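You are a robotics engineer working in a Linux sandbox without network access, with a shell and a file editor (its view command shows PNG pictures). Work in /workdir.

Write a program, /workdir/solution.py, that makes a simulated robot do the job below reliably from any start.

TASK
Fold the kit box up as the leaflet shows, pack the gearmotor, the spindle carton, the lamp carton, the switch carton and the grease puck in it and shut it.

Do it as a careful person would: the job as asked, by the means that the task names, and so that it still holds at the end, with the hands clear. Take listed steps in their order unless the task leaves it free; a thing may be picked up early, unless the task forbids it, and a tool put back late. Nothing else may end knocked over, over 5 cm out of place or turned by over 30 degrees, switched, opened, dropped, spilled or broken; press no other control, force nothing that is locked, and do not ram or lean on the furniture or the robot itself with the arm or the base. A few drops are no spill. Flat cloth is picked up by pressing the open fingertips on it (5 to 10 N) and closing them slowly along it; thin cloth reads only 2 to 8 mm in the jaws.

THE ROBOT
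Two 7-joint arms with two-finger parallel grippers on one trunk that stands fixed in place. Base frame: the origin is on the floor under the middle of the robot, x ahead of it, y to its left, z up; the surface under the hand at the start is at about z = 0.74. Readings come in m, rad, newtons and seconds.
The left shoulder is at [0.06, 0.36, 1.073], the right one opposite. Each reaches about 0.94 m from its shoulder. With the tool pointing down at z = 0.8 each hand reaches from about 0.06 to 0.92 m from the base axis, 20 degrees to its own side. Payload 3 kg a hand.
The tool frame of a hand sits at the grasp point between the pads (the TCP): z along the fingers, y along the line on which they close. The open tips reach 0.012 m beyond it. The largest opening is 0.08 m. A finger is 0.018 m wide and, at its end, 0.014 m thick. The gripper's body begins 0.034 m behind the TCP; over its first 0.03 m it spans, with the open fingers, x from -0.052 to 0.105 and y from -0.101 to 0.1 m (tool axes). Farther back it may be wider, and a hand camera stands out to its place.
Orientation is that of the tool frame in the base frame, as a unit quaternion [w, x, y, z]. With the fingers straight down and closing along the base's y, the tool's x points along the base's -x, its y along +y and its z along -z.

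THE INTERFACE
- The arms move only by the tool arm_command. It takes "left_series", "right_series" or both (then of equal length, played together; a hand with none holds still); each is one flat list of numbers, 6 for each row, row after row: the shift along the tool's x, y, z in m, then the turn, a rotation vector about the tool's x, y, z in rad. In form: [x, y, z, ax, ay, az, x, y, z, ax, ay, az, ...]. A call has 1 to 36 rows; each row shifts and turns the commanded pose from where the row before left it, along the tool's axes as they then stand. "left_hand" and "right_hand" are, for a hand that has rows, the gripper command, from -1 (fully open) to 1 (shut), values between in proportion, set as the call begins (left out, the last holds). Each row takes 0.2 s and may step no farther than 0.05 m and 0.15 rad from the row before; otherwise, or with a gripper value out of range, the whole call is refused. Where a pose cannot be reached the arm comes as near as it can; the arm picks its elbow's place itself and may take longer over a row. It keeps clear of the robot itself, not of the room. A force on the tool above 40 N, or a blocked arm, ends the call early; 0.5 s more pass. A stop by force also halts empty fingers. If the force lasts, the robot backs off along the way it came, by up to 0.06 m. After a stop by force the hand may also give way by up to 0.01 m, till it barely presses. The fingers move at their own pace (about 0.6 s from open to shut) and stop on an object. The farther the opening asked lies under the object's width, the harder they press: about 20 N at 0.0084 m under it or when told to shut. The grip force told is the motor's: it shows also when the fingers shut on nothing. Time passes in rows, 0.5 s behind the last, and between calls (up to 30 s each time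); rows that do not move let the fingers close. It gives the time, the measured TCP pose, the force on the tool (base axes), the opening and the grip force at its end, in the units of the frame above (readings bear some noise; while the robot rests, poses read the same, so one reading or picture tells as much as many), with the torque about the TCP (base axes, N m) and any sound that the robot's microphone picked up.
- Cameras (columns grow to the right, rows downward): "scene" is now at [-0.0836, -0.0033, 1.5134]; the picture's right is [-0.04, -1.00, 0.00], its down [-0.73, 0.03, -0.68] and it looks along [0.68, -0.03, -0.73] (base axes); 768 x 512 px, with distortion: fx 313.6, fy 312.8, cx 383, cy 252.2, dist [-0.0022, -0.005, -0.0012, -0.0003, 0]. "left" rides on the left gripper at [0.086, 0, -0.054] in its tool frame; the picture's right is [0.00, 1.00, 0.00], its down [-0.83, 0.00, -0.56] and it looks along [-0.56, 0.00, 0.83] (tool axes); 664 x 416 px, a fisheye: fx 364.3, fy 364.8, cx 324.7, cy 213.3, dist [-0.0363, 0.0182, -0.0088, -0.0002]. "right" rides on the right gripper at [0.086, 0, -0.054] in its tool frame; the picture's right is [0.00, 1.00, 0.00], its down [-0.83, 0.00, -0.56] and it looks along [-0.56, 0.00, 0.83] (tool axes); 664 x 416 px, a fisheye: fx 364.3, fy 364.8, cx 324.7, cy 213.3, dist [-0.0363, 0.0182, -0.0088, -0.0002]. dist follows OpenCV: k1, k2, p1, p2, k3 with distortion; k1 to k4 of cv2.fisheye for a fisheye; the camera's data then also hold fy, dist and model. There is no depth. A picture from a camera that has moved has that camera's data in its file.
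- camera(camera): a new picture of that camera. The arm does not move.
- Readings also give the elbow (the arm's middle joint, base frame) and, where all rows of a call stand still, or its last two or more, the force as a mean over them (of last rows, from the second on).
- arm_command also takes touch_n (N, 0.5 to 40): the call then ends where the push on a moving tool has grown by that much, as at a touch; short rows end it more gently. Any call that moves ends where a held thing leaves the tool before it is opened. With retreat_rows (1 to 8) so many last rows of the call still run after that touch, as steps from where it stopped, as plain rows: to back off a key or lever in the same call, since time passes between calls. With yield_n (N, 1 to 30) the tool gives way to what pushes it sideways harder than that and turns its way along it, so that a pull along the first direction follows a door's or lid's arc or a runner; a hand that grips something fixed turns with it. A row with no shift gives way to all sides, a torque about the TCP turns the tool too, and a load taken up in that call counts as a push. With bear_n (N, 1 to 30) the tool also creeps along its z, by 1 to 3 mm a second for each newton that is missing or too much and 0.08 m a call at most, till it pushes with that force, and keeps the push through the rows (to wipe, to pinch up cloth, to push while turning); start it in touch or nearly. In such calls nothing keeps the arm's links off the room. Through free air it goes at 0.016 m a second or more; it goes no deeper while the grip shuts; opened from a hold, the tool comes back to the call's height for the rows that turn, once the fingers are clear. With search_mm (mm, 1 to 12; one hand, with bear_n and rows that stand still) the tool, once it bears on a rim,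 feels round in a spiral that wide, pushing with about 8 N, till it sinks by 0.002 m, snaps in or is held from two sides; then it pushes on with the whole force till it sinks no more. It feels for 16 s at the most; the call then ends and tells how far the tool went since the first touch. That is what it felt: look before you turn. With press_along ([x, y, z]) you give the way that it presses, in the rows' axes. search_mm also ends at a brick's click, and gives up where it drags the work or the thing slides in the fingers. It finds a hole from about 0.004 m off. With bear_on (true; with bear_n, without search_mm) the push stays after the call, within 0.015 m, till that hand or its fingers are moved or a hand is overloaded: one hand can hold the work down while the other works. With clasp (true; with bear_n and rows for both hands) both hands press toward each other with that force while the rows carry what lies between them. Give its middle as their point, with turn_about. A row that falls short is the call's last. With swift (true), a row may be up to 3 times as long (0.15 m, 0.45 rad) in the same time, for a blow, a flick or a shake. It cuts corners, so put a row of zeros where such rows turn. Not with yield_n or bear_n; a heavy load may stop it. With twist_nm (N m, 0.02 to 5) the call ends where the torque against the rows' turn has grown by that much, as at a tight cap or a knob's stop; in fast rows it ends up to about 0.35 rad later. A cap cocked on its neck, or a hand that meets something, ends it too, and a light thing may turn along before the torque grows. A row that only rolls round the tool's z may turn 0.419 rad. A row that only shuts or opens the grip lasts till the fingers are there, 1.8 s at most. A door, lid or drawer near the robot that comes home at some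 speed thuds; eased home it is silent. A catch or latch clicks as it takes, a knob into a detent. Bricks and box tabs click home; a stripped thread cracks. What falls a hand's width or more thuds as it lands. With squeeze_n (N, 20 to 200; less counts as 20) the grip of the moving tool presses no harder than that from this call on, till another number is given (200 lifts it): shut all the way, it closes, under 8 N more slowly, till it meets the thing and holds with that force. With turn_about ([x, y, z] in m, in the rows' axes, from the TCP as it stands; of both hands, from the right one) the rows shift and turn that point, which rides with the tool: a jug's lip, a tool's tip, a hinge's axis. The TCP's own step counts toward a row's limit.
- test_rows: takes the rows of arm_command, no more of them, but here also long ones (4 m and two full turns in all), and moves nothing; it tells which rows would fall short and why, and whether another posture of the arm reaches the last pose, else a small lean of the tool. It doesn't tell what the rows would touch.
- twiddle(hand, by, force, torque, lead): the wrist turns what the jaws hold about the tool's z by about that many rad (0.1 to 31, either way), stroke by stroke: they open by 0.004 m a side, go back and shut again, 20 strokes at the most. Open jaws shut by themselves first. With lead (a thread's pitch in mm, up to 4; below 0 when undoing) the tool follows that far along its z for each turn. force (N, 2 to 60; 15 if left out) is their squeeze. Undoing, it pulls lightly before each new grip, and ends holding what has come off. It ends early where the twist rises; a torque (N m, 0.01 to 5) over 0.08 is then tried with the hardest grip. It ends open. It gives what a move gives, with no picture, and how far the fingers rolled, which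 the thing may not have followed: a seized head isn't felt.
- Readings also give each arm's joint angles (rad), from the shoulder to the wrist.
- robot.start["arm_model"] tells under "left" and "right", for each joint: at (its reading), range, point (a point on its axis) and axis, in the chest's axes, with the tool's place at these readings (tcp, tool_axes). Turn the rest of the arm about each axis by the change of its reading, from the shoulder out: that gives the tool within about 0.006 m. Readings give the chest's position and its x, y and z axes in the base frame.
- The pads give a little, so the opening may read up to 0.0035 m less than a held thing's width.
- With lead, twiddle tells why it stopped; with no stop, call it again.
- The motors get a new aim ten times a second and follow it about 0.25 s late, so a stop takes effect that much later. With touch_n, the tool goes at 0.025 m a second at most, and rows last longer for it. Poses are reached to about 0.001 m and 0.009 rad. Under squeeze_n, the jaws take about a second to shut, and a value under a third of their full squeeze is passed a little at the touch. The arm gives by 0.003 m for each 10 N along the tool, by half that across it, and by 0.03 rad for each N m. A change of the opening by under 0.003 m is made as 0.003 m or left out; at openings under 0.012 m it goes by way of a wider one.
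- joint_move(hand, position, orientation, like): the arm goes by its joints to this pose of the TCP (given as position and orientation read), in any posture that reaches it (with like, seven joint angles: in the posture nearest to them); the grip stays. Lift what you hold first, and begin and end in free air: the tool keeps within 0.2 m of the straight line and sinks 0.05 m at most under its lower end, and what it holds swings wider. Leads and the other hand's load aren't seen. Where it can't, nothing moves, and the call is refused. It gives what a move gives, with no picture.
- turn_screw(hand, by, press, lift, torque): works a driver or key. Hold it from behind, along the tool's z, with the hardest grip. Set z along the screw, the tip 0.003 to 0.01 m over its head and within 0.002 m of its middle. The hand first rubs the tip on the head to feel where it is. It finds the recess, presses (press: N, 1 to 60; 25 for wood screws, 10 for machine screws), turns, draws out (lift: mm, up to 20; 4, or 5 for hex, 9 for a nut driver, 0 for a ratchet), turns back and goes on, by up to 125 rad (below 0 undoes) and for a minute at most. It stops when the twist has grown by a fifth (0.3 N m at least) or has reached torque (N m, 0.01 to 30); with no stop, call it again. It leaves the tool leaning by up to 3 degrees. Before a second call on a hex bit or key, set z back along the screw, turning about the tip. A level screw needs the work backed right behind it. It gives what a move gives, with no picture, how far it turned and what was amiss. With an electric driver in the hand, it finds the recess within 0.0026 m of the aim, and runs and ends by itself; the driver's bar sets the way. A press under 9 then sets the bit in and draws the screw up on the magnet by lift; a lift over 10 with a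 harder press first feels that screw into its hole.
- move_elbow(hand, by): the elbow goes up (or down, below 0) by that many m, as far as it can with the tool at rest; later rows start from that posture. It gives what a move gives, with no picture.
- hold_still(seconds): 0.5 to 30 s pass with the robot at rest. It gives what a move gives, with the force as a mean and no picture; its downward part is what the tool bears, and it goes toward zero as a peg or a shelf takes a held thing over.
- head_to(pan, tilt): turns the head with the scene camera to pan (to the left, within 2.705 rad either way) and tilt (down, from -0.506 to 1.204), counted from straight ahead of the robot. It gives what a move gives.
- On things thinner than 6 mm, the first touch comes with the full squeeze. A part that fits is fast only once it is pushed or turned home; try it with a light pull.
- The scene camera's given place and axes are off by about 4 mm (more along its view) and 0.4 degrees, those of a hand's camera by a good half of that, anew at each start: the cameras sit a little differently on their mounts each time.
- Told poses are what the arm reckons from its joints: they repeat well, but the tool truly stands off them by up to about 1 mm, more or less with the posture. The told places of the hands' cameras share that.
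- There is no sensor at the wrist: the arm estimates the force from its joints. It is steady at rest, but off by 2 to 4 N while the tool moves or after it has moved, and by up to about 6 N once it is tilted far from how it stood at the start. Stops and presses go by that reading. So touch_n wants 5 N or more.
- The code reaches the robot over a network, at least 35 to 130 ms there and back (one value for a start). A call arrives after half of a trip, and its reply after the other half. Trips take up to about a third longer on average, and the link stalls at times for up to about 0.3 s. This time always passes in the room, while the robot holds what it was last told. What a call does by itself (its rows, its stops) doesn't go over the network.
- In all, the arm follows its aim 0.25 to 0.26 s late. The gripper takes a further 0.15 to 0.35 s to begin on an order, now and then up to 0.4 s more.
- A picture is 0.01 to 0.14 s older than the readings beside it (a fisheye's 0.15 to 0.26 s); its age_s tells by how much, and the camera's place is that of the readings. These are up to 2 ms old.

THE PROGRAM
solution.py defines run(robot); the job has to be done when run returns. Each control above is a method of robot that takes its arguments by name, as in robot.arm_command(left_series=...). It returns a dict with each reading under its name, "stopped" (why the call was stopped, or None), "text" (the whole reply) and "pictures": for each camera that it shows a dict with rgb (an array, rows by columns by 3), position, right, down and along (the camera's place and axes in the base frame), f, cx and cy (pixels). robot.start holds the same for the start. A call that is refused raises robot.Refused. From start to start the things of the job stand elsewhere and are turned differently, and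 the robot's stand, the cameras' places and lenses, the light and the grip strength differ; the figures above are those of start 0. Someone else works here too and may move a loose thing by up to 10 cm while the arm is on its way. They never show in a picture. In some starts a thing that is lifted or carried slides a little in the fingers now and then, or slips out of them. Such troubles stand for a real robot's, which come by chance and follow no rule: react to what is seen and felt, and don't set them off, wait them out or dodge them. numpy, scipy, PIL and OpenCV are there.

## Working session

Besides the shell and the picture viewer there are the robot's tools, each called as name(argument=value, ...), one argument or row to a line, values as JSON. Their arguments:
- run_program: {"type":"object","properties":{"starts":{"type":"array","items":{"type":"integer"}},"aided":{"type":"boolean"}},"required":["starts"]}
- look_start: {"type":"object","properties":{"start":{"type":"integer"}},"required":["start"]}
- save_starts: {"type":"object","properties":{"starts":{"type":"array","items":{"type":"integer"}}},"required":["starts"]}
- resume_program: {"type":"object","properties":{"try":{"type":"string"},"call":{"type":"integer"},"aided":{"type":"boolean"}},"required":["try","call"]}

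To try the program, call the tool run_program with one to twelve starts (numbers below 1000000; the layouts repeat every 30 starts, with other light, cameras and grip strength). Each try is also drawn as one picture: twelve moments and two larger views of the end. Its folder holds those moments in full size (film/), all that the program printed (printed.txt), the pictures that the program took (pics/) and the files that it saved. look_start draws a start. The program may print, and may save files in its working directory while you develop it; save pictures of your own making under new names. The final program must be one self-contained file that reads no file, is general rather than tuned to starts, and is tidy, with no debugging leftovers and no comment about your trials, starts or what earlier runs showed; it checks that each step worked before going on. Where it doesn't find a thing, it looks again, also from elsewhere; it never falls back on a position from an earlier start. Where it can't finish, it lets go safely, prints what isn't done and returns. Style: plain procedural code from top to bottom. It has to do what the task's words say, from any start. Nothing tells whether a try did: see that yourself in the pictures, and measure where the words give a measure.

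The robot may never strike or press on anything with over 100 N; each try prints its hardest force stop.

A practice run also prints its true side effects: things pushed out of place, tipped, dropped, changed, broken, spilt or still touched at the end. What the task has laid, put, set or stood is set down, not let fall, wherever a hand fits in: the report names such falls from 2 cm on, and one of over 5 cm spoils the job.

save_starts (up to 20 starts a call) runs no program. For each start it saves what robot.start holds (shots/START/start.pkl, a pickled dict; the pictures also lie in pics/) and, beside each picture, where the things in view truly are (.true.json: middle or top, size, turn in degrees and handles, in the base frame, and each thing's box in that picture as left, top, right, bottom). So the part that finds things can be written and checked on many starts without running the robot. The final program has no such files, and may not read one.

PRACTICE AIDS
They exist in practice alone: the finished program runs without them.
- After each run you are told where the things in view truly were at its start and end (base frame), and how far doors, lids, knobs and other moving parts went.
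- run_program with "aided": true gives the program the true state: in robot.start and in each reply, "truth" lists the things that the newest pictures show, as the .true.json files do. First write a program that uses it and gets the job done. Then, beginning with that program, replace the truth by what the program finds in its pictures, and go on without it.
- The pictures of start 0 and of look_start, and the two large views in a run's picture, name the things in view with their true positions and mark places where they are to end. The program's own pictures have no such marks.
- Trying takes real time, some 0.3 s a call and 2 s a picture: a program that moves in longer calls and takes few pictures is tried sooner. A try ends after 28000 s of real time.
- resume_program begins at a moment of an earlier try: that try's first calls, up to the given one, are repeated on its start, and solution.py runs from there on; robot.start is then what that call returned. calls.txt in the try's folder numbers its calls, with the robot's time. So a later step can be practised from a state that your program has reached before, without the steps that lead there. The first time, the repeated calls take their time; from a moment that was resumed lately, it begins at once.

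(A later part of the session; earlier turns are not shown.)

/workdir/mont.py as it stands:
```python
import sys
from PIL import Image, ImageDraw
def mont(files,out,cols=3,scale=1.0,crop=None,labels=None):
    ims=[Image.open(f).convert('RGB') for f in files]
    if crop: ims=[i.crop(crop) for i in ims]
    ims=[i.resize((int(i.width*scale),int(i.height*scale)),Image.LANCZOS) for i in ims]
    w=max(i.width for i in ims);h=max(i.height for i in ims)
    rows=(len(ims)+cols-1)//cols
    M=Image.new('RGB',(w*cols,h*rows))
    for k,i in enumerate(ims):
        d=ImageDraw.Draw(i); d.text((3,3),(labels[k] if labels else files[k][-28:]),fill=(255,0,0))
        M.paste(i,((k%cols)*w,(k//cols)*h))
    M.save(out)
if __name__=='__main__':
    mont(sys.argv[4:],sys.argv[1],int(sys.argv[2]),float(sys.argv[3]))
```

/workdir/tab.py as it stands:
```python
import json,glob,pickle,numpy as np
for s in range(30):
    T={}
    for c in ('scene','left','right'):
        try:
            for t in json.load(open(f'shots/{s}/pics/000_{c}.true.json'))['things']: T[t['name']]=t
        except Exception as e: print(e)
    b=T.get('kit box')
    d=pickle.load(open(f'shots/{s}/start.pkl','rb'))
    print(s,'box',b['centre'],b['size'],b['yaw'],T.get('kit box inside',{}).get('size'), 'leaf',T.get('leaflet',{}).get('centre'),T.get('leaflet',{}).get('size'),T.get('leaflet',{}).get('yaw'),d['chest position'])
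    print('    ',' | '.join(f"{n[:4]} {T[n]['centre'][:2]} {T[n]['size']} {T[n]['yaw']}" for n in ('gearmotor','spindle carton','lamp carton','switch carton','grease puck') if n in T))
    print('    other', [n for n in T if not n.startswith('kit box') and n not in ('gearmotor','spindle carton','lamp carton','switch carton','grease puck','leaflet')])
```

run_program(
  starts=[1],
  aided=true,
)

```text
start 1: the program ran to its end; ended at 16 s after 16 calls; force stops 0; side effects: none; picture: runs/004_start1/film.png
truly, at the start (base frame, m): kit box middle [0.57, 0.065, 0.741], turned 155.0 degrees; gearmotor middle [0.682, 0.39, 0.756], turned 165.0 degrees; kit box inside top [0.57, 0.063, 0.743], turned 155.0 degrees; spindle carton middle [0.436, -0.456, 0.757], turned 104.0 degrees; lamp carton middle [0.637, -0.529, 0.756], turned -74.0 degrees; switch carton middle [0.665, -0.318, 0.751], turned -136.0 degrees; grease puck middle [0.468, 0.345, 0.755], turned 71.0 degrees; kit box left lid wing middle [0.566, -0.208, 0.741], turned to 0.0 degrees (shut 90.0, open 0.0); kit box lid flap middle [0.418, -0.264, 0.741], turned to 0.0 degrees (shut 90.0, open 0.0); kit box left back ear middle [0.627, -0.1, 0.741], turned to 0.0 degrees (shut 90.0, open 0.0); kit box lid middle [0.467, -0.159, 0.741], turned to 0.0 degrees (shut 90.0, open 0.0); kit box right side middle [0.461, 0.115, 0.741], turned to 0.0 degrees (shut 90.0, open 0.0); kit box right front ear middle [0.514, 0.231, 0.741], turned to -0.0 degrees (shut 90.0, open 0.0); leaflet middle [0.857, -0.091, 0.873], turned -97.0 degrees; kit box front wall middle [0.623, 0.179, 0.741], turned to -0.0 degrees (shut 90.0, open 0.0); kit box right back ear middle [0.408, 0.001, 0.741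], turned to 0.0 degrees (shut 90.0, open 0.0)
truly, at the end (base frame, m): kit box middle [0.57, 0.065, 0.741], turned 155.0 degrees; gearmotor middle [0.682, 0.39, 0.756], turned 165.0 degrees; kit box inside top [0.57, 0.063, 0.743], turned 155.0 degrees; spindle carton middle [0.436, -0.456, 0.757], turned 104.0 degrees; lamp carton middle [0.637, -0.529, 0.756], turned -74.0 degrees; switch carton middle [0.665, -0.318, 0.751], turned -136.0 degrees; grease puck middle [0.468, 0.345, 0.755], turned 71.0 degrees; kit box right side middle [0.461, 0.115, 0.741], turned to 0.0 degrees (shut 90.0, open 0.0); kit box right back ear middle [0.408, 0.001, 0.741], turned to 0.0 degrees (shut 90.0, open 0.0); kit box back wall middle [0.518, -0.05, 0.741], turned to -0.0 degrees (shut 90.0, open 0.0); kit box right front ear middle [0.514, 0.231, 0.741], turned to -0.0 degrees (shut 90.0, open 0.0); kit box front wall middle [0.623, 0.179, 0.741], turned to -0.0 degrees (shut 90.0, open 0.0); kit box wall top middle [0.634, 0.204, 0.741], turned to -0.0 degrees (shut 90.0, open 0.0); kit box left side middle [0.68, 0.014, 0.741], turned to 0.0 degrees (shut 90.0, open 0.0); kit box inner wall middle [0.646, 0.228, 0.741], turned to 0.0 degrees (shut 90.0, open 0.0); kit box left back ear middle [0.627, -0.1, 0.741], turned to 0.0 degrees (shut 90.0, open 0.0)
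truly, parts that move: kit box left lid wing turns from 90 (shut) to 0 (open) degrees: 0 at the start, 0 to 0 on the way, 0 at the end; kit box lid flap turns from 90 (shut) to 0 (open) degrees: 0 at the start, 0 to 0 on the way, 0 at the end; kit box left back ear turns from 90 (shut) to 0 (open) degrees: 0 at the start, 0 to 0 on the way, 0 at the end; kit box lid turns from 90 (shut) to 0 (open) degrees: 0 at the start, 0 to 0 on the way, 0 at the end; kit box right side turns from 90 (shut) to 0 (open) degrees: 0 at the start, 0 to 0 on the way, 0 at the end; kit box right front ear turns from 90 (shut) to 0 (open) degrees: -0 at the start, -0 to -0 on the way, -0 at the end; kit box front wall turns from 90 (shut) to 0 (open) degrees: -0 at the start, -0 to -0 on the way, -0 at the end; kit box right back ear turns from 90 (shut) to 0 (open) degrees: 0 at the start, 0 to 0 on the way, 0 at the end
n: [0.4503, 0.3999, 1.1001]
left_orientation: [-0.001, 0.0, 1.0, 0.001]
left_ft_force: [0.4, 0.4, -0.7]
left_wrist_torque: [-0.12, -0.05, 0.02]
left_width: 0.08
left_gripper_force: 0.0
left_joint angles: [0.155, -0.515, -0.229, 2.494, -0.124, 1.157, 0.005]
left_elbow: [-0.022, 0.392, 1.3879]
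right_position: [0.7112, -0.1693, 0.9303]
right_orientation: [0.385, 0.0, 0.923, 0.003]
right_ft_force: [-0.7, -1.4, -0.1]
right_wrist_torque: [0.0, -0.16, -0.01]
right_width: 0.08
right_gripper_force: 0.0
right_joint angles: [0.991, 0.649, -0.901, 2.042, -1.016, -0.25, 1.497]
right_elbow: [0.241, -0.2012, 1.294]
right joints allow a turn about the tool's z of: [3.142, -5.76]
chest position: [0.0001, -0.0, 1.073]
chest axes: [[1.0, -0.0001, 0.0], [0.0001, 1.0, 0.0], [0.0, 0.0, 1.0]]
head pan, tilt: [-0.101, 0.873]
time: 14.5
left_position: [0.4502, 0.4, 1.1001]
left_orientation: [-0.001, 0.0, 1.0, 0.001]
left_ft_force: [-0.1, -0.3, -1.3]
left_wrist_torque: [-0.16, -0.01, 0.12]
left_width: 0.08
left_gripper_force: 0.0
left_joint angles: [0.155, -0.515, -0.229, 2.494, -0.124, 1.155, 0.005]
left_elbow: [-0.022, 0.392, 1.3879]
right_position: [0.5002, -0.1006, 0.9787]
right_orientation: [-0.216, -0.001, 0.976, 0.001]
right_ft_force: [0.3, -0.2, -0.3]
right_wrist_torque: [-0.05, 0.07, -0.05]
right_width: 0.08
right_gripper_force: 0.1
right_joint angles: [0.19, 0.229, 0.288, 1.991, 0.14, 1.323, 0.422]
right_elbow: [0.202, -0.3091, 1.363]
right joints allow a turn about the tool's z of: [1.571, -4.189]
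chest position: [0.0, -0.0, 1.073]
chest axes: [[1.0, 0.0, 0.0001], [0.0, 1.0, 0.0], [-0.0001, 0.0, 1.0]]
head pan, tilt: [-0.101, 0.873]
time: 16.2
left_position: [0.4501, 0.3999, 1.1003]
left_orientation: [-0.001, 0.0, 1.0, 0.001]
left_ft_force: [0.4, 1.3, -0.5]
left_wrist_torque: [-0.12, -0.01, 0.02]
left_width: 0.08
left_gripper_force: 0.0
left_joint angles: [0.155, -0.515, -0.229, 2.494, -0.126, 1.155, 0.005]
left_elbow: [-0.022, 0.392, 1.3879]
right_position: [0.5005, 0.08, 0.9492]
right_orientation: [-0.216, 0.002, 0.976, -0.004]
right_ft_force: [0.0, -0.2, 1.1]
right_wrist_torque: [0.07, -0.14, -0.03]
right_width: 0.08
right_gripper_force: 0.1
right_joint angles: [0.415, 0.578, 0.356, 1.578, 0.098, 1.346, 0.716]
right_elbow: [0.2658, -0.2381, 1.295]
right joints allow a turn about the tool's z of: [1.396, -4.887]
chest position: [-0.0001, -0.0002, 1.073]
chest axes: [[1.0, 0.0001, 0.0002], [-0.0001, 1.0, 0.0002], [-0.0002, -0.0002, 1.0]]
head pan, tilt: [-0.101, 0.873]
```

```bash
cd /workdir; ls -R runs/004_start1 | head -80; cat runs/004_start1/calls.txt | cut -c1-150
```

```text
runs/004_start1:
calls.txt
film
film.png
pics
printed.txt
solution.py

runs/004_start1/film:
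00_0s.png
01_0s.png
02_5s.png
03_5s.png
04_11s.png
05_11s.png
06_16s.png
07_16s.png
08_16s.png
09_16s.png
10_16s.png
11_16s.png

runs/004_start1/pics:
000_left.json
000_left.png
000_right.json
000_right.png
000_scene.json
000_scene.png
003_right.json
003_right.png
006_right.json
006_right.png
008_right.json
008_right.png
010_right.json
010_right.png
013_right.json
013_right.png
015_right.json
015_right.png
018_right.json
018_right.png
019_scene.json
019_scene.png
1 2.2 s arm_command
2 4.2 s arm_command
3 4.3 s camera
4 5.5 s arm_command
5 5.5 s camera
6 7.3 s arm_command
7 7.4 s camera
8 9.0 s arm_command
9 9.0 s camera
10 10.8 s arm_command
11 10.9 s camera
12 14.5 s arm_command
13 14.6 s camera
14 16.2 s arm_command
15 16.2 s camera
16 16.3 s camera
```

```bash
cd /workdir; python3 -c "
from mont import mont
from PIL import Image
fs=[f'runs/004_start1/pics/{n:03d}_right.png' for n in (3,10,13)]
for f in fs: Image.open(f).rotate(180).save('v/r'+f[-13:])
mont(['v/r'+f[-13:] for f in fs[1:]],'v/a.png',1,2.0)
mont([f'runs/004_start1/pics/{n:03d}_right.png' for n in (15,18)],'v/b.png',1,1.8)
"
```

```text
(no output)
```

View /workdir/v/a.png

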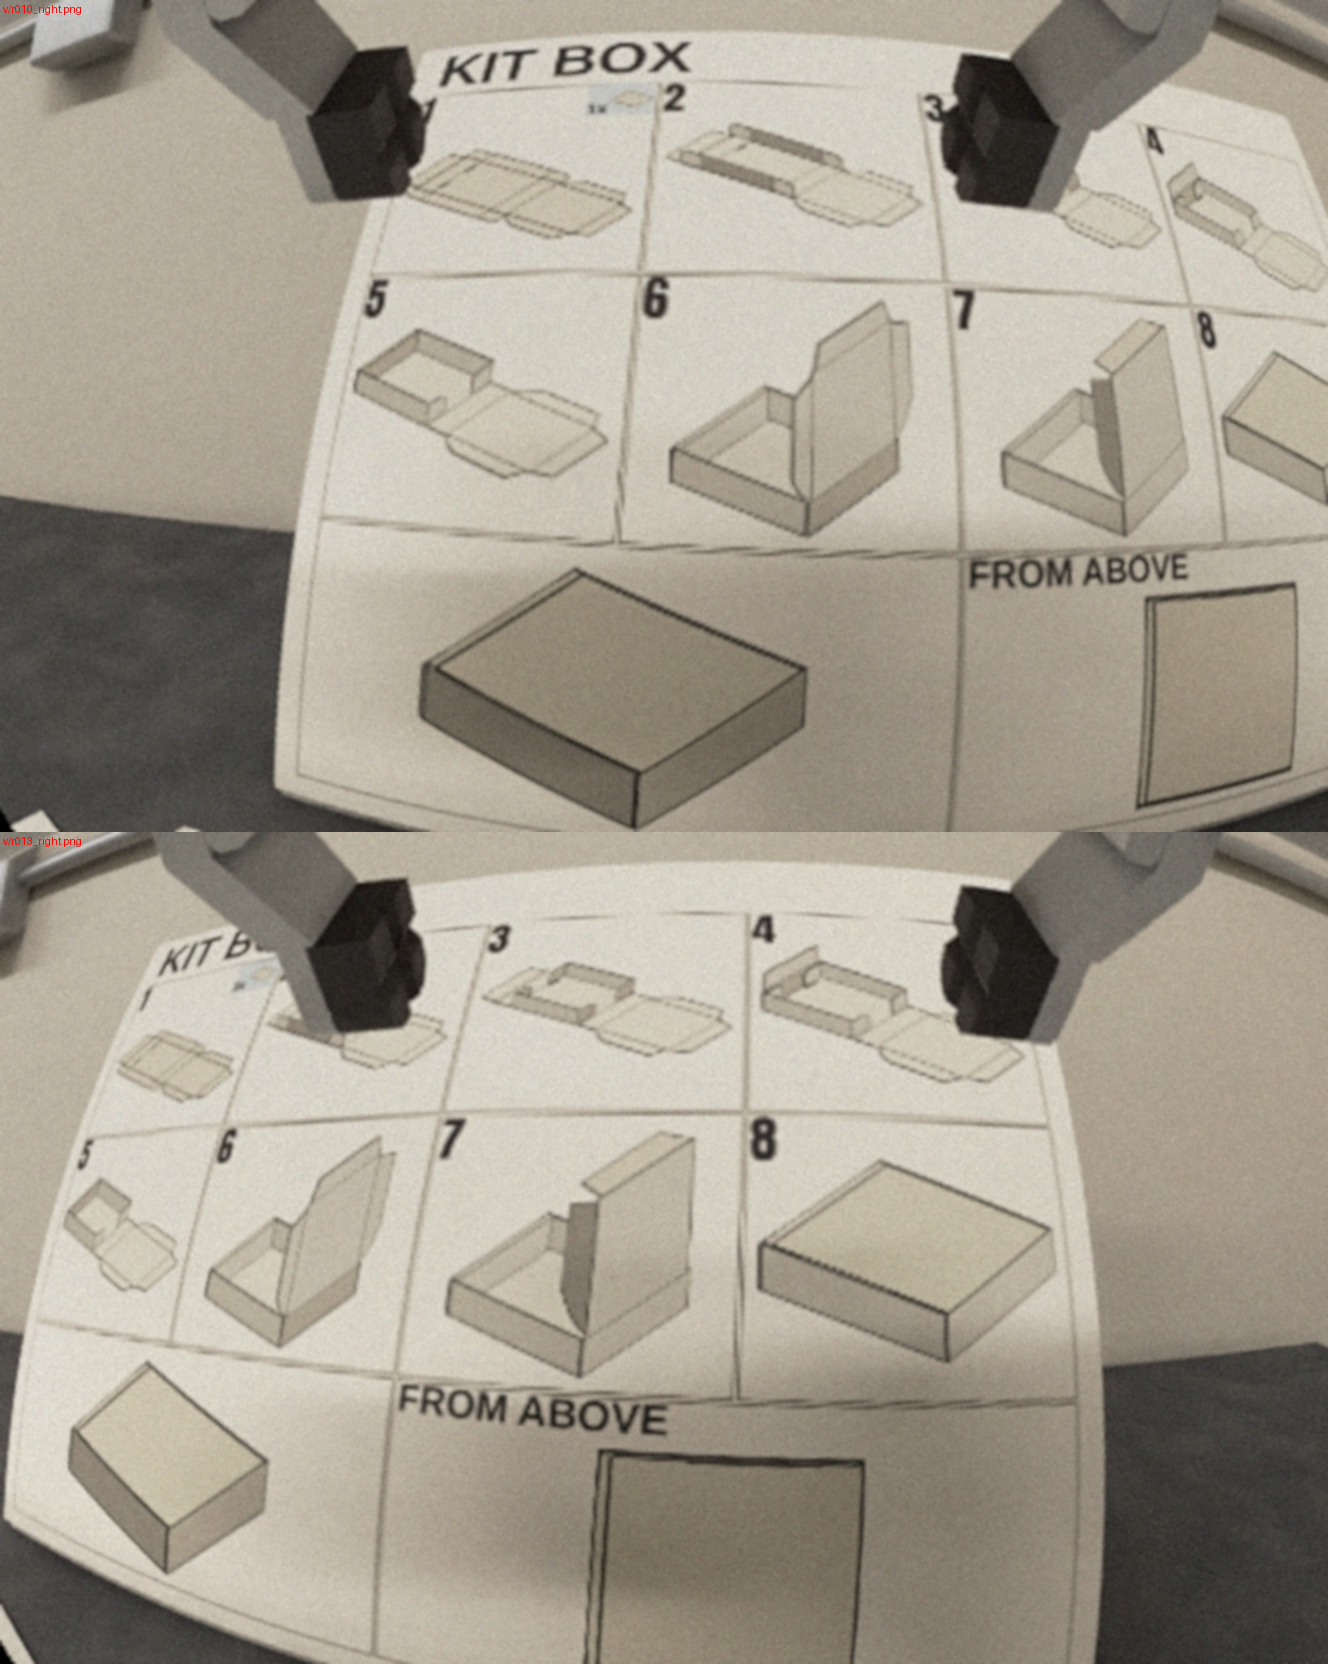

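View /workdir/v/b.png

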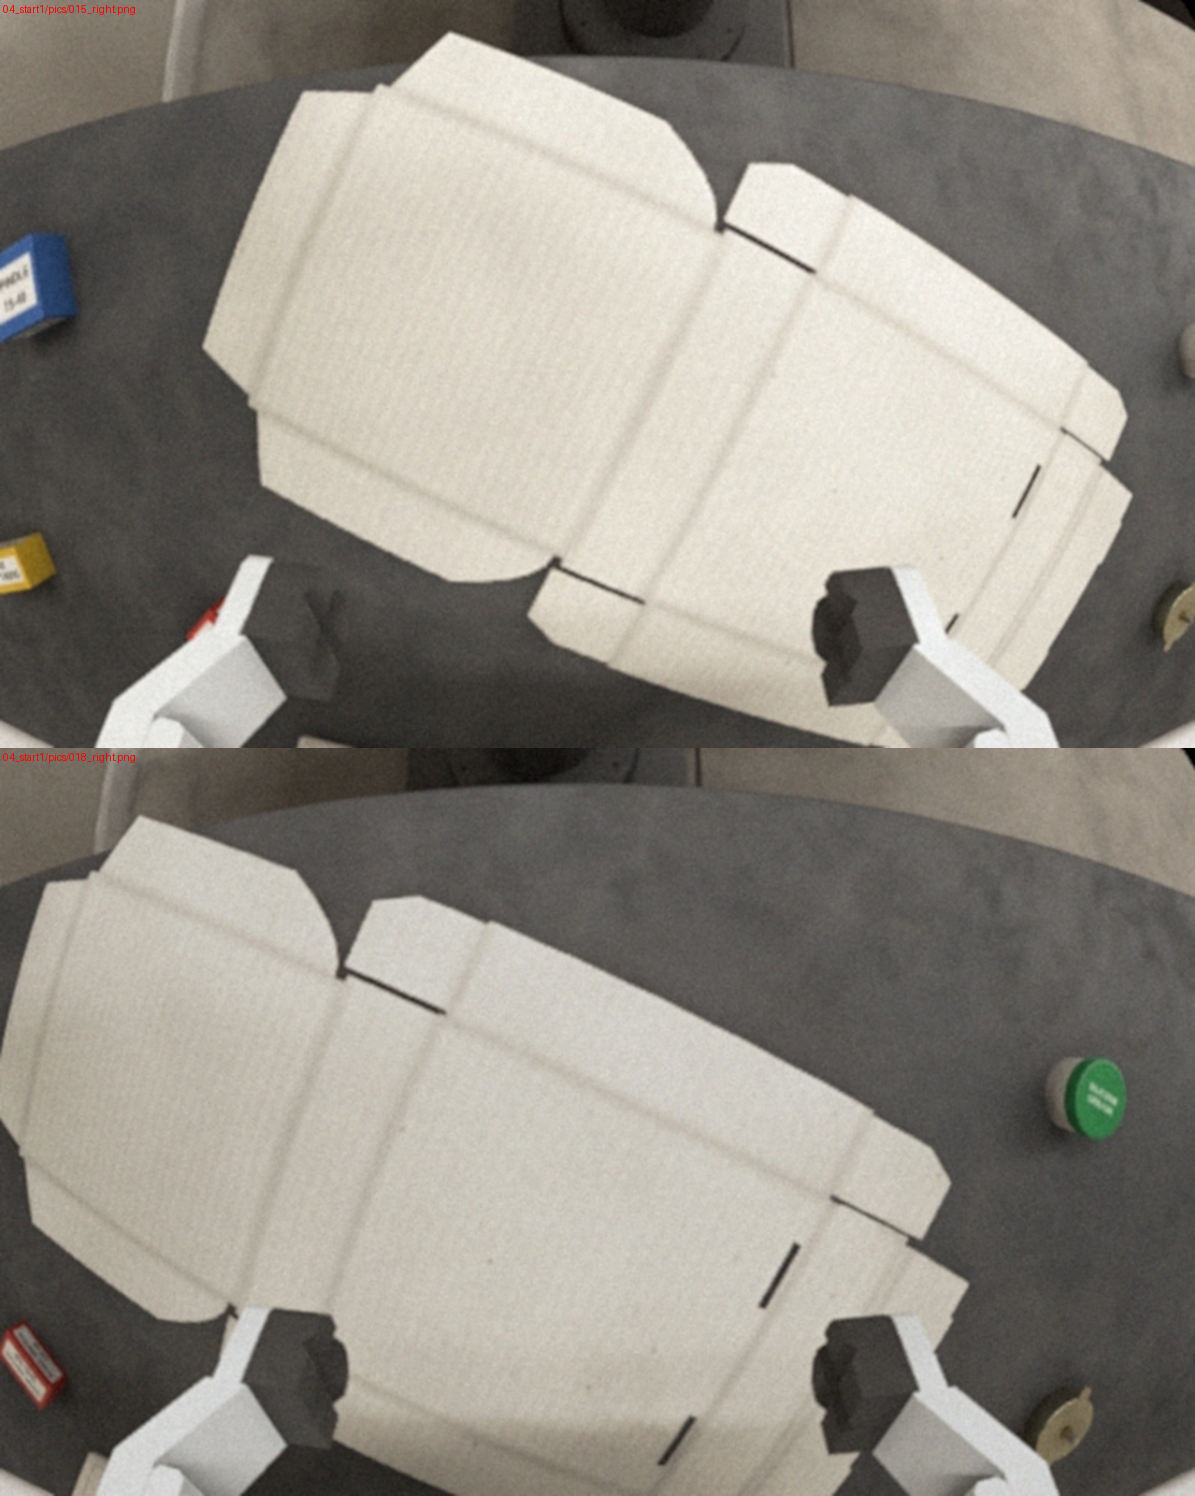

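```bash
cd /workdir; python3 -m pip list 2>/dev/null | head -40; cat > geo.py <<'E'
import json,numpy as np,collections
acc=collections.defaultdict(list)
for s in range(30):
    T={}
    for c in ('scene','left','right'):
        for t in json.load(open(f'shots/{s}/pics/000_{c}.true.json'))['things']: T[t['name']]=t
    b=T['kit box']; a=np.radians(b['yaw']); R=np.array([[np.cos(a),-np.sin(a),0],[np.sin(a),np.cos(a),0],[0,0,1]]); c=np.array(b['centre']); c[2]=0.74
    for n,t in T.items():
        if 'pivot' in t:
            acc[n].append(np.r_[R.T@(t['centre']-c),R.T@(t['pivot']-c),R.T@t['axis'],R.T@(np.array(t['handles'][0])-c) if 'handles' in t else [0,0,0]])
        if n=='kit box inside': acc[n].append(np.r_[R.T@(t['top']-c),np.zeros(9)])
np.set_printoptions(precision=1,suppress=True,linewidth=200)
for n,v in sorted(acc.items()):
    m=np.mean(v,0); print(f'{n:26s}',len(v),'c',m[:3]*1e3,'piv',m[3:6]*1e3,'ax',m[6:9],'h',m[9:]*1e3)
E
python3 geo.py
cat > cam.py <<'E'
import numpy as np, json, cv2
from PIL import Image
def load(f):
    c=json.load(open(f[:-4]+'.json')); c['rgb']=np.array(Image.open(f).convert('RGB')); return c
def project(c,P):
    P=np.asarray(P,float); d=P-np.array(c['position'])
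    x=d@np.array(c['right']);y=d@np.array(c['down']);z=d@np.array(c['along'])
    k=c['dist']
    if c['model']=='fisheye':
        r=np.hypot(x,y)+1e-12; t=np.arctan2(r,z); t2=t*t
        td=t*(1+t2*(k[0]+t2*(k[1]+t2*(k[2]+t2*k[3])))); td=np.where(t>1.3,10,td)
        u=x/r*td;v=y/r*td
    else:
        x=x/z;y=y/z;r2=x*x+y*y;g=1+r2*(k[0]+r2*(k[1]+r2*k[4]))
        u=x*g+2*k[2]*x*y+k[3]*(r2+2*x*x); v=y*g+k[2]*(r2+2*y*y)+2*k[3]*x*y
    return np.stack([u*c['f']+c['cx'],v*c['fy']+c['cy']],-1)
def rect(c,org,yaw,xr,yr,res,z):
    a=np.radians(yaw); xs=np.arange(xr[0],xr[1],res); ys=np.arange(yr[0],yr[1],res)
    Y,X=np.meshgrid(ys,xs)
    P=np.stack([org[0]+X*np.cos(a)-Y*np.sin(a),org[1]+X*np.sin(a)+Y*np.cos(a),np.full_like(X,z)],-1)
    uv=project(c,P).astype(np.float32)
    return cv2.remap(c['rgb'],uv[...,0],uv[...,1],cv2.INTER_CUBIC)
E
python3 -c "
from cam import *
ims=[]
for n in (15,18):
    c=load(f'runs/004_start1/pics/{n:03d}_right.png')
    im=rect(c,(0.57,0.065),155,(-0.17,0.17),(-0.23,0.41),0.0004,0.743).copy()
    for x in range(-160,170,20):
        r=int((x+170)/0.4); cv2.putText(im,str(x),(0,r+4),0,0.4,(255,255,0))
        for y in range(-220,410,20):
            cv2.circle(im,(int((y+230)/0.4),r),1,(255,0,0),-1)
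    for y in range(-220,410,20): cv2.putText(im,str(y),(int((y+230)/0.4)-10,12),0,0.4,(255,255,0))
    ims.append(im)
Image.fromarray(np.vstack(ims)).save('v/a.png')
"
```

```text
kit box back wall          25 c [  0.1 125.6   1. ] piv [  0.1 101.5   1. ] ax [1. 0. 0.] h [0. 0. 0.]
kit box front wall         21 c [   0.1 -125.8    1. ] piv [  -0.1 -101.7    1. ] ax [-1. -0.  0.] h [0. 0. 0.]
kit box inner wall         23 c [  -0.1 -180.1    1. ] piv [   0.1 -156.5    1. ] ax [-1.  0.  0.] h [  -0.1 -195.8    1. ]
kit box inside             30 c [0.1 1.6 3. ] piv [0. 0. 0.] ax [0. 0. 0.] h [0. 0. 0.]
kit box left back ear      19 c [-120.4  125.2    1. ] piv [-121.1   98.1    1. ] ax [1. 0. 0.] h [-110.8  145.7    1. ]
kit box left front ear     19 c [-120.7 -127.3    1. ] piv [-121.4  -98.1    1. ] ax [-1.  0.  0.] h [-111.  -150.2    1. ]
kit box left lid wing      23 c [-110.8  249.4    1. ] piv [-91.9 246.4   1. ] ax [-0.  1.  0.] h [-123.9  260.3    1. ]
kit box left side          17 c [-120.5   -0.     1.1] piv [-96.4  -0.1   1.1] ax [-0.  1.  0.] h [0. 0. 0.]
kit box lid                27 c [ -0.1 246.3   1. ] piv [  0.  149.5   1. ] ax [1. 0. 0.] h [0. 0. 0.]
kit box lid flap           18 c [  0.4 362.2   1. ] piv [  0.4 342.5   1. ] ax [ 1. -0.  0.] h [  0.4 374.5   1. ]
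kit box right back ear     16 c [120.4 125.3   1.1] piv [121.2  98.2   1.1] ax [1. 0. 0.] h [116.2 145.7   1.1]
kit box right front ear    12 c [ 120.8 -127.6    1. ] piv [121.5 -98.4   1. ] ax [-1. -0.  0.] h [ 116.5 -150.4    1. ]
kit box right lid wing     18 c [110.8 249.5   1. ] piv [ 92.  246.4   1. ] ax [-0. -1.  0.] h [124.  260.4   1. ]
kit box right side         9 c [120.7  -0.1   1. ] piv [96.6 -0.3  1. ] ax [-0. -1.  0.] h [0. 0. 0.]
kit box wall top           20 c [  -0.1 -153.3    1. ] piv [   0.  -149.6    1. ] ax [-1.  0.  0.] h [0. 0. 0.]
```

View /workdir/v/a.png

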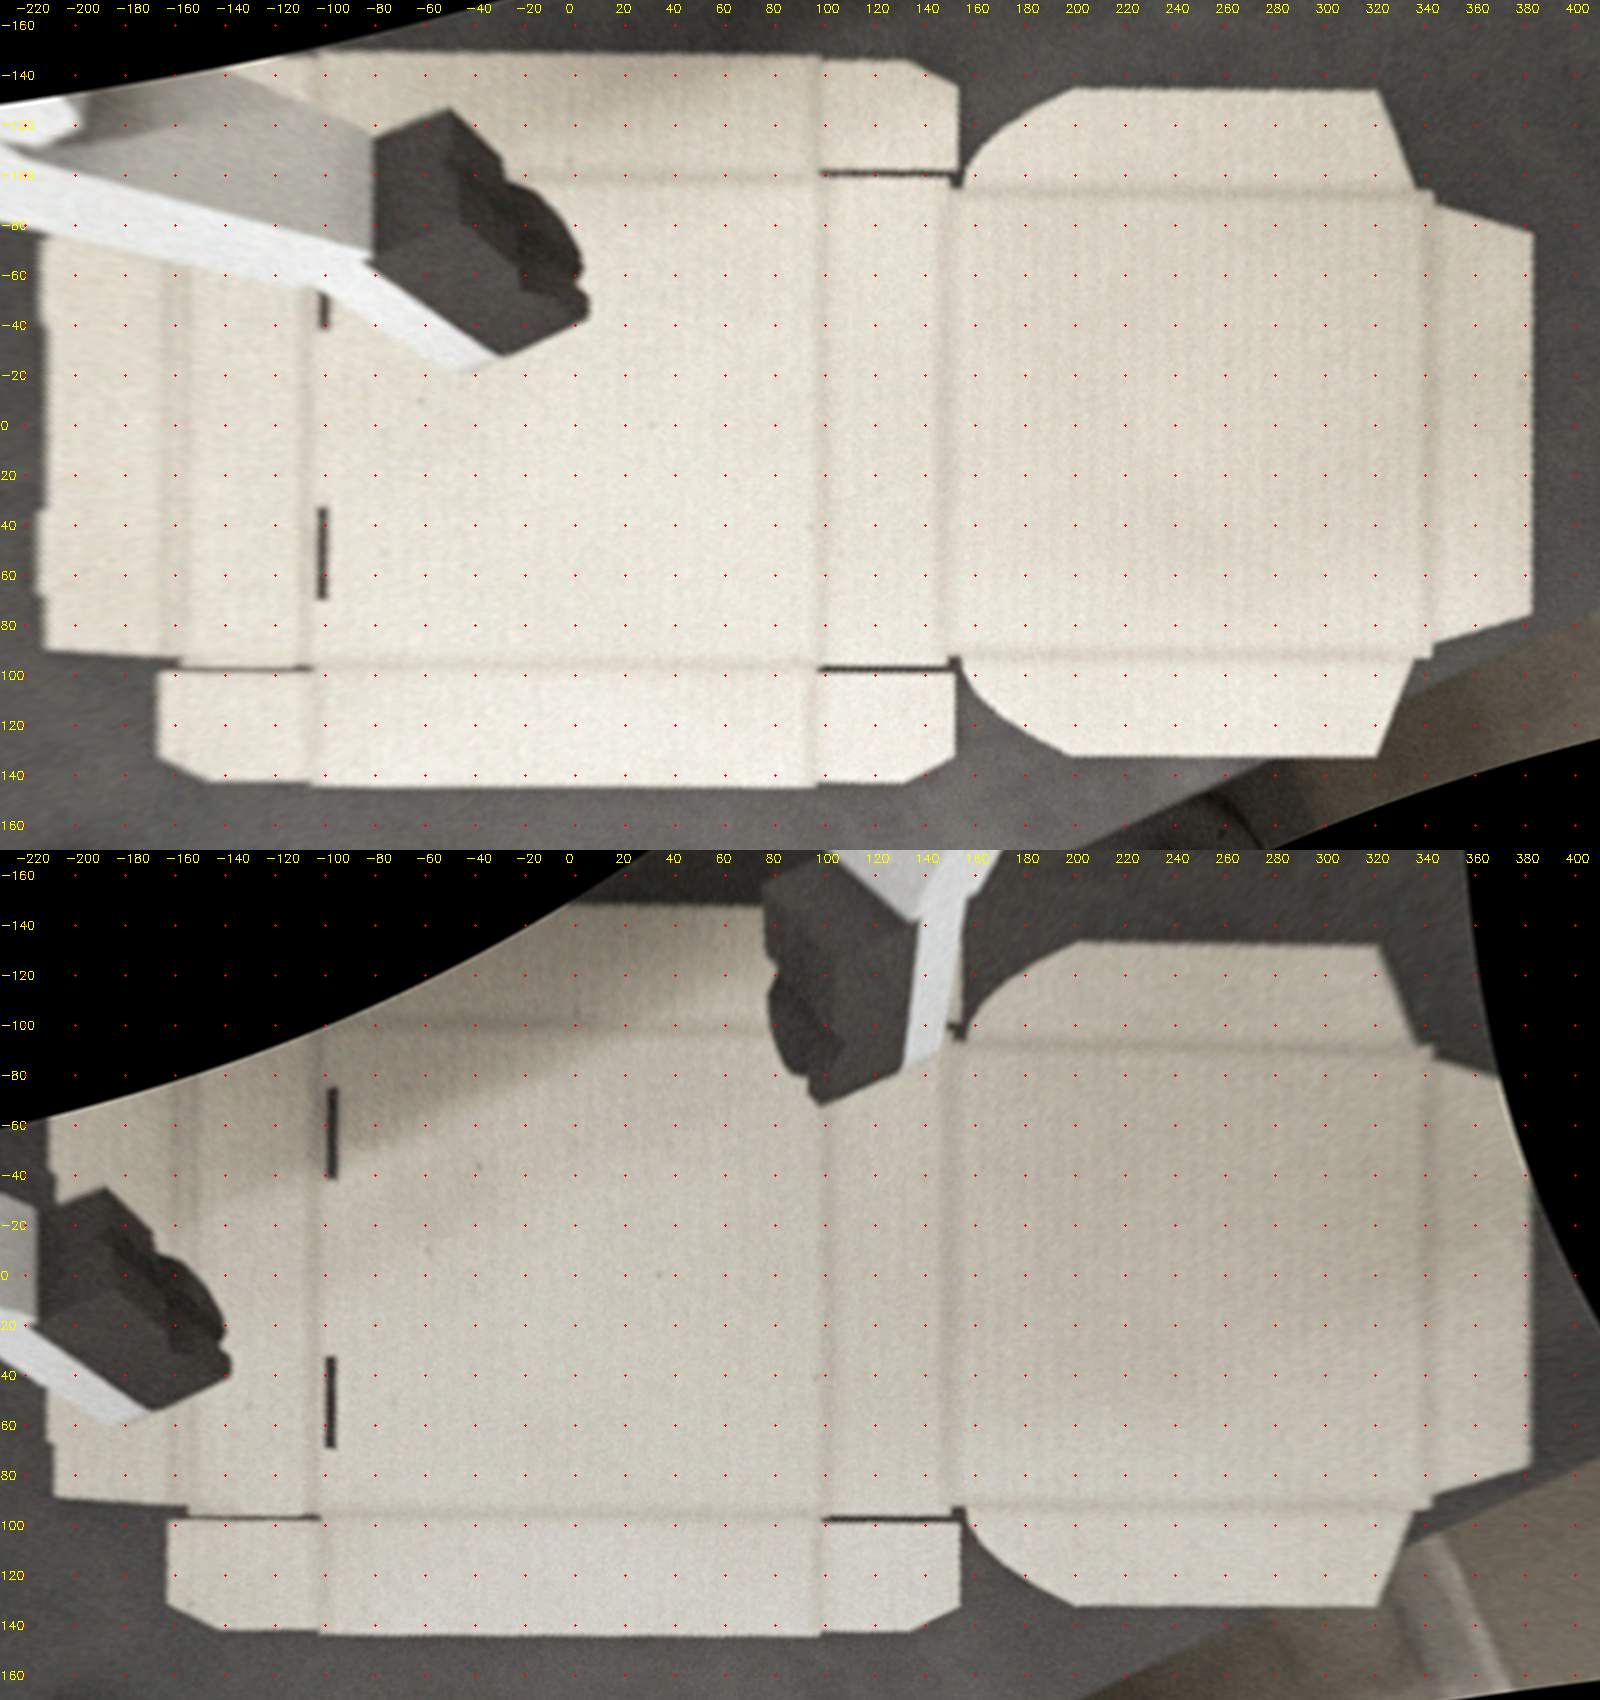

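View /workdir/runs/004_start1/film.png

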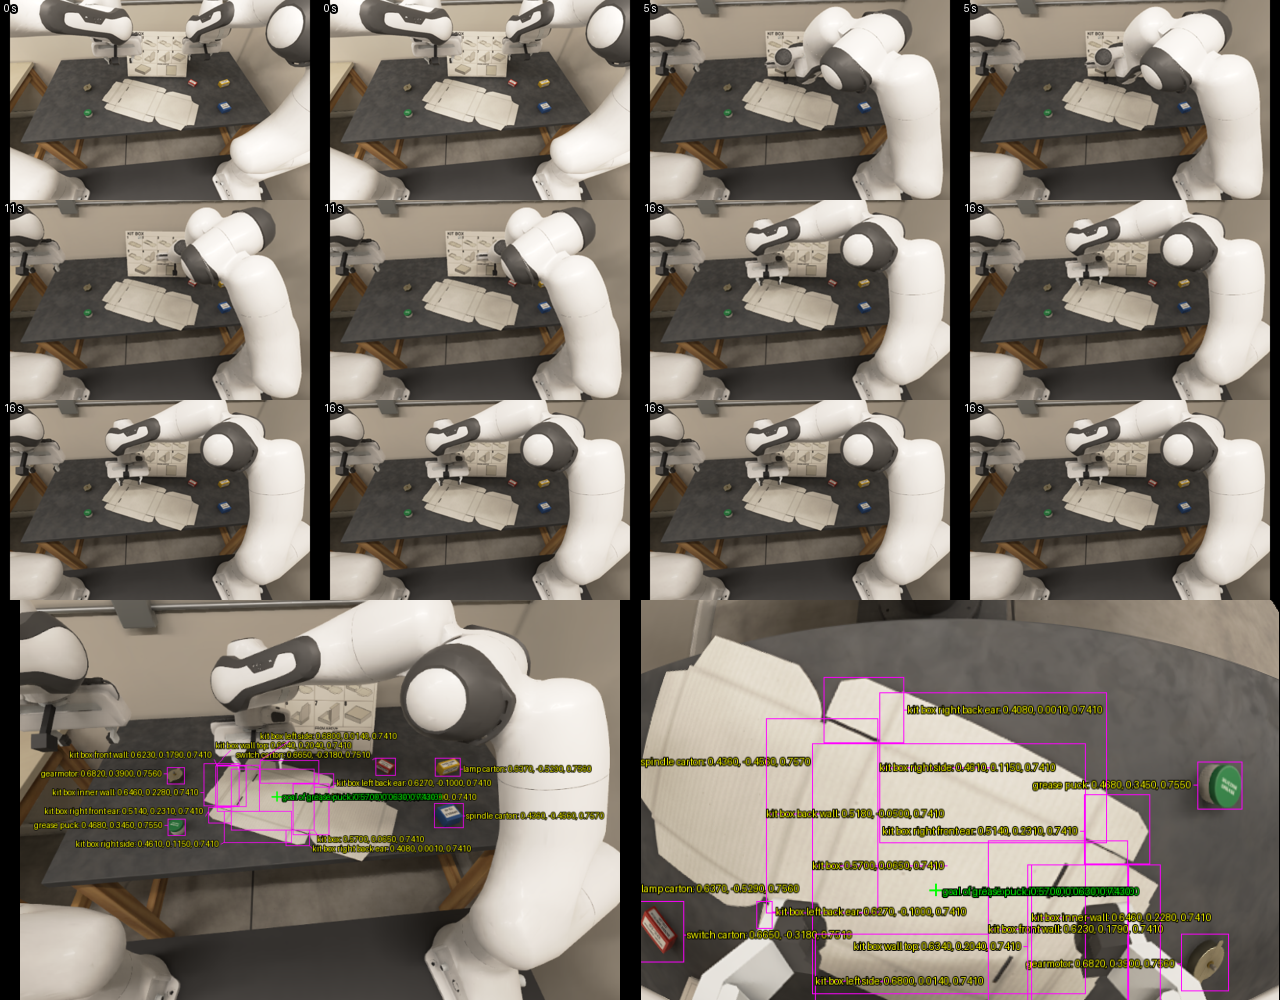

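```bash
cd /workdir; python3 -c "
from PIL import Image
print(Image.open('runs/004_start1/film/04_11s.png').size)"
```

```text
(640, 400)
```

```bash
cd /workdir; cat > lib.py <<'E'
import numpy as np, pickle, json
from scipy.spatial.transform import Rotation as Rot
from PIL import Image
np.set_printoptions(precision=4,suppress=True,linewidth=200)
S={}
LOG=open('log.txt','w')
def log(*a):
    print(*a,file=LOG,flush=True)
def Rx(a): return Rot.from_euler('x',a,degrees=True).as_matrix()
def Ry(a): return Rot.from_euler('y',a,degrees=True).as_matrix()
def Rz(a): return Rot.from_euler('z',a,degrees=True).as_matrix()
DOWN=np.diag([-1.,1,-1])
def meas(h):
    r=S['r']; q=r[h+'_orientation']
    return np.array(r[h+'_position'],float), Rot.from_quat([q[1],q[2],q[3],q[0]]).as_matrix()
def init(robot):
    S['robot']=robot; S['r']=robot.start; S['cmd']={h:meas(h) for h in ('left','right')}
    S['T']={}; S['n']=0; truth(robot.start)
    S['B']=(np.zeros(3),np.eye(3))
def truth(r):
    for t in r.get('truth') or []: S['T'][t['name']]=t
def boxframe():
    b=S['T']['kit box']; S['B']=(np.array([b['centre'][0],b['centre'][1],0.74]),Rz(b['yaw']))
def W(p,R=None):
    o,B=S['B']; P=o+B@(np.array(p,float)/1000)
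    return P if R is None else (P,B@R)
def toB(P):
    o,B=S['B']; return B.T@(np.array(P)-o)*1000
def interp(a,ways,step,rstep):
    out=[]
    for b in ways:
        rv=Rot.from_matrix(a[1].T@b[1]).as_rotvec()
        n=int(max(1,np.ceil(np.linalg.norm(b[0]-a[0])/step-1e-6),np.ceil(np.linalg.norm(rv)/rstep-1e-6)))
        for i in range(1,n+1): out.append((a[0]+(b[0]-a[0])*i/n,a[1]@Rot.from_rotvec(rv*i/n).as_matrix()))
        a=b
    return out
def rows(a,path):
    out=[]
    for b in path:
        out+=list(a[1].T@(b[0]-a[0]))+list(Rot.from_matrix(a[1].T@b[1]).as_rotvec()); a=b
    return [float(x) for x in out]
def report(tag,hs):
    r=S['r']; s=f"[{S['n']}] {tag} t={r['time']:.1f}"
    for h in hs:
        p,R=meas(h); c=S['cmd'][h]
        s+=f" {h[0]}: p={np.round(toB(p),1)} err={np.round(S['B'][1].T@(p-c[0])*1e3,1)} a={np.degrees(Rot.from_matrix(R@c[1].T).magnitude()):.1f} F={np.round(S['B'][1].T@np.array(r[h+'_ft_force']),1)} w={r[h+'_width']*1e3:.1f}"
    if r['stopped']: s+=' STOP '+str(r['stopped'])
    extra=[l for l in r['text'].split('\n') if not l.startswith(('time','left_','right_','chest','head','left joints','right joints','truth','pictures'))]
    log(s,' '.join(extra)[:300])
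def move(left=None,right=None,step=0.04,rstep=0.13,tag='',**k):
    P={h:interp(S['cmd'][h],w if isinstance(w,list) else [w],step,rstep) for h,w in (('left',left),('right',right)) if w is not None}
    n=max(len(p) for p in P.values())
    for h in P: P[h]+= [P[h][-1]]*(n-len(P[h]))
    for i in range(0,n,36):
        a={h+'_series':rows(S['cmd'][h],P[h][i:i+36]) for h in P}
        S['r']=S['robot'].arm_command(**a,**k); S['n']+=1; truth(S['r'])
        for h in P: S['cmd'][h]=P[h][i:i+36][-1]
        report(tag,P)
        if S['r']['stopped'] or 'bear_n' in k or 'yield_n' in k:
            for h in P: S['cmd'][h]=meas(h)
        if S['r']['stopped']: break
    return S['r']
def pic(c,name=None):
    r=S['robot'].camera(camera=c); S['n']+=1; S['r']=r; truth(r); p=r['pictures'][c]
    if name:
        Image.fromarray(p['rgb']).save(name+'.png')
        json.dump({k:(v.tolist() if hasattr(v,'tolist') else v) for k,v in p.items() if k!='rgb'},open(name+'.json','w'))
    tr=r.get('truth') or []
    log(f"[{S['n']}] pic {c} {name}:",', '.join(f"{t['name'][8:]}={t['now']:.0f}" for t in tr if 'now' in t),*[f"box {np.round(toB(t['centre']),1)} yaw {t['yaw']} tilt {t['tilt']}" for t in tr if t['name']=='kit box'])
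    return p
E
cat > mk.sh <<'E'
#!/bin/bash
cat lib.py "$1" > solution.py
E
chmod +x mk.sh; cat > e1.py <<'E'
def lookat(cam,target,up=(0,0,1)):
    al=np.array(target,float)-cam; al/=np.linalg.norm(al)
    right=np.cross(al,up); right/=np.linalg.norm(right); down=np.cross(al,right)
    C=np.array([[0,1,0],[-0.8258,0,-0.564],[-0.564,0,0.8258]]).T
    R=np.array([right,down,al]).T@C.T
    u,_,v=np.linalg.svd(R);R=u@v
    return np.array(cam)-R@np.array([0.086,0,-0.054]),R
def run(robot):
    init(robot)
    P=np.array([0.5,0.08,0.93])
    move(left=(P,DOWN),right=(np.array([0.5,-0.3,1.0]),Rz(90)@DOWN))
    move(right=(np.array([0.5,-0.12,0.9]),Rx(56)@Rz(90)@DOWN),right_hand=-1)
    log(meas('left'))
    pic('right','h1')
    move(left=(P,Rz(-90)@DOWN))
    log(meas('left'))
    pic('right','h2')
    move(left=[(P,Rz(-90)@DOWN)]*4,left_hand=1)
    move(right=(np.array([0.5,-0.0,0.92]),Rx(56)@Rz(90)@DOWN),right_hand=-1)
    pic('right','h3')
    move(right=(np.array([0.5,-0.12,0.9]),Rx(56)@Rz(90)@DOWN),right_hand=-1)
    move(left=(P,DOWN))
    move(right=(np.array([0.5,-0.06,0.9]),Rx(56)@Rz(90)@DOWN),right_hand=-1)
    pic('right','h4')
    pic('scene','h5')
E
./mk.sh e1.py
```

```text
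(no output)
```

run_program(
  starts=[4],
  aided=true,
)

```text
start 4: the program ran to its end; ended at 20 s after 13 calls; force stops 0; side effects: none; picture: runs/005_start4/film.png
truly, at the start (base frame, m): kit box middle [0.568, -0.111, 0.741], turned 3.0 degrees; gearmotor middle [0.458, 0.394, 0.756], turned -148.0 degrees; kit box inside top [0.568, -0.11, 0.743], turned 3.0 degrees; spindle carton middle [0.526, -0.386, 0.757], turned -97.0 degrees; lamp carton middle [0.575, -0.473, 0.756], turned -122.0 degrees; switch carton middle [0.801, -0.406, 0.751], turned 125.0 degrees; grease puck middle [0.662, 0.34, 0.755], turned 50.0 degrees; kit box left front ear middle [0.453, -0.244, 0.741], turned to -0.0 degrees (shut 90.0, open 0.0); kit box inner wall middle [0.576, -0.291, 0.741], turned to 0.0 degrees (shut 90.0, open 0.0); kit box wall top middle [0.575, -0.264, 0.741], turned to 0.0 degrees (shut 90.0, open 0.0); kit box front wall middle [0.574, -0.237, 0.741], turned to -0.0 degrees (shut 90.0, open 0.0); kit box left back ear middle [0.441, 0.008, 0.741], turned to 0.0 degrees (shut 90.0, open 0.0); kit box left lid wing middle [0.445, 0.133, 0.741], turned to 0.0 degrees (shut 90.0, open 0.0); kit box left side middle [0.447, -0.117, 0.741], turned to 0.0 degrees (shut 90.0, open 0.0); kit box back wall middle [0.562, 0.014, 0.741], turned to -0.0 degrees (shut 90.0, open 0.0); kit box lid middle [0.556, 0.135, 0.741], turned to 0.0 degrees (shut 90.0, open 0.0)
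truly, at the end (base frame, m): kit box middle [0.568, -0.111, 0.741], turned 3.0 degrees; gearmotor middle [0.458, 0.394, 0.756], turned -148.0 degrees; kit box inside top [0.568, -0.11, 0.743], turned 3.0 degrees; spindle carton middle [0.526, -0.386, 0.757], turned -97.0 degrees; lamp carton middle [0.575, -0.473, 0.756], turned -122.0 degrees; switch carton middle [0.801, -0.406, 0.751], turned 125.0 degrees; grease puck middle [0.662, 0.34, 0.755], turned 50.0 degrees; kit box left side middle [0.447, -0.117, 0.741], turned to 0.0 degrees (shut 90.0, open 0.0); kit box left back ear middle [0.441, 0.008, 0.741], turned to 0.0 degrees (shut 90.0, open 0.0); kit box back wall middle [0.562, 0.014, 0.741], turned to -0.0 degrees (shut 90.0, open 0.0); kit box left lid wing middle [0.445, 0.133, 0.741], turned to 0.0 degrees (shut 90.0, open 0.0); kit box lid middle [0.556, 0.135, 0.741], turned to 0.0 degrees (shut 90.0, open 0.0); kit box left front ear middle [0.453, -0.244, 0.741], turned to -0.0 degrees (shut 90.0, open 0.0); kit box front wall middle [0.574, -0.237, 0.741], turned to -0.0 degrees (shut 90.0, open 0.0); kit box right side middle [0.688, -0.106, 0.741], turned to 0.0 degrees (shut 90.0, open 0.0); kit box right back ear middle [0.682, 0.019, 0.741], turned to 0.0 degrees (shut 90.0, open 0.0)
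truly, parts that move: kit box left front ear turns from 90 (shut) to 0 (open) degrees: -0 at the start, -0 to -0 on the way, -0 at the end; kit box inner wall turns from 90 (shut) to 0 (open) degrees: 0 at the start, 0 to 0 on the way, 0 at the end; kit box wall top turns from 90 (shut) to 0 (open) degrees: 0 at the start, 0 to 0 on the way, 0 at the end; kit box front wall turns from 90 (shut) to 0 (open) degrees: -0 at the start, -0 to -0 on the way, -0 at the end; kit box left back ear turns from 90 (shut) to 0 (open) degrees: 0 at the start, 0 to 0 on the way, 0 at the end; kit box left lid wing turns from 90 (shut) to 0 (open) degrees: 0 at the start, 0 to 0 on the way, 0 at the end; kit box left side turns from 90 (shut) to 0 (open) degrees: 0 at the start, 0 to 0 on the way, 0 at the end; kit box back wall turns from 90 (shut) to 0 (open) degrees: -0 at the start, -0 to -0 on the way, -0 at the end
```

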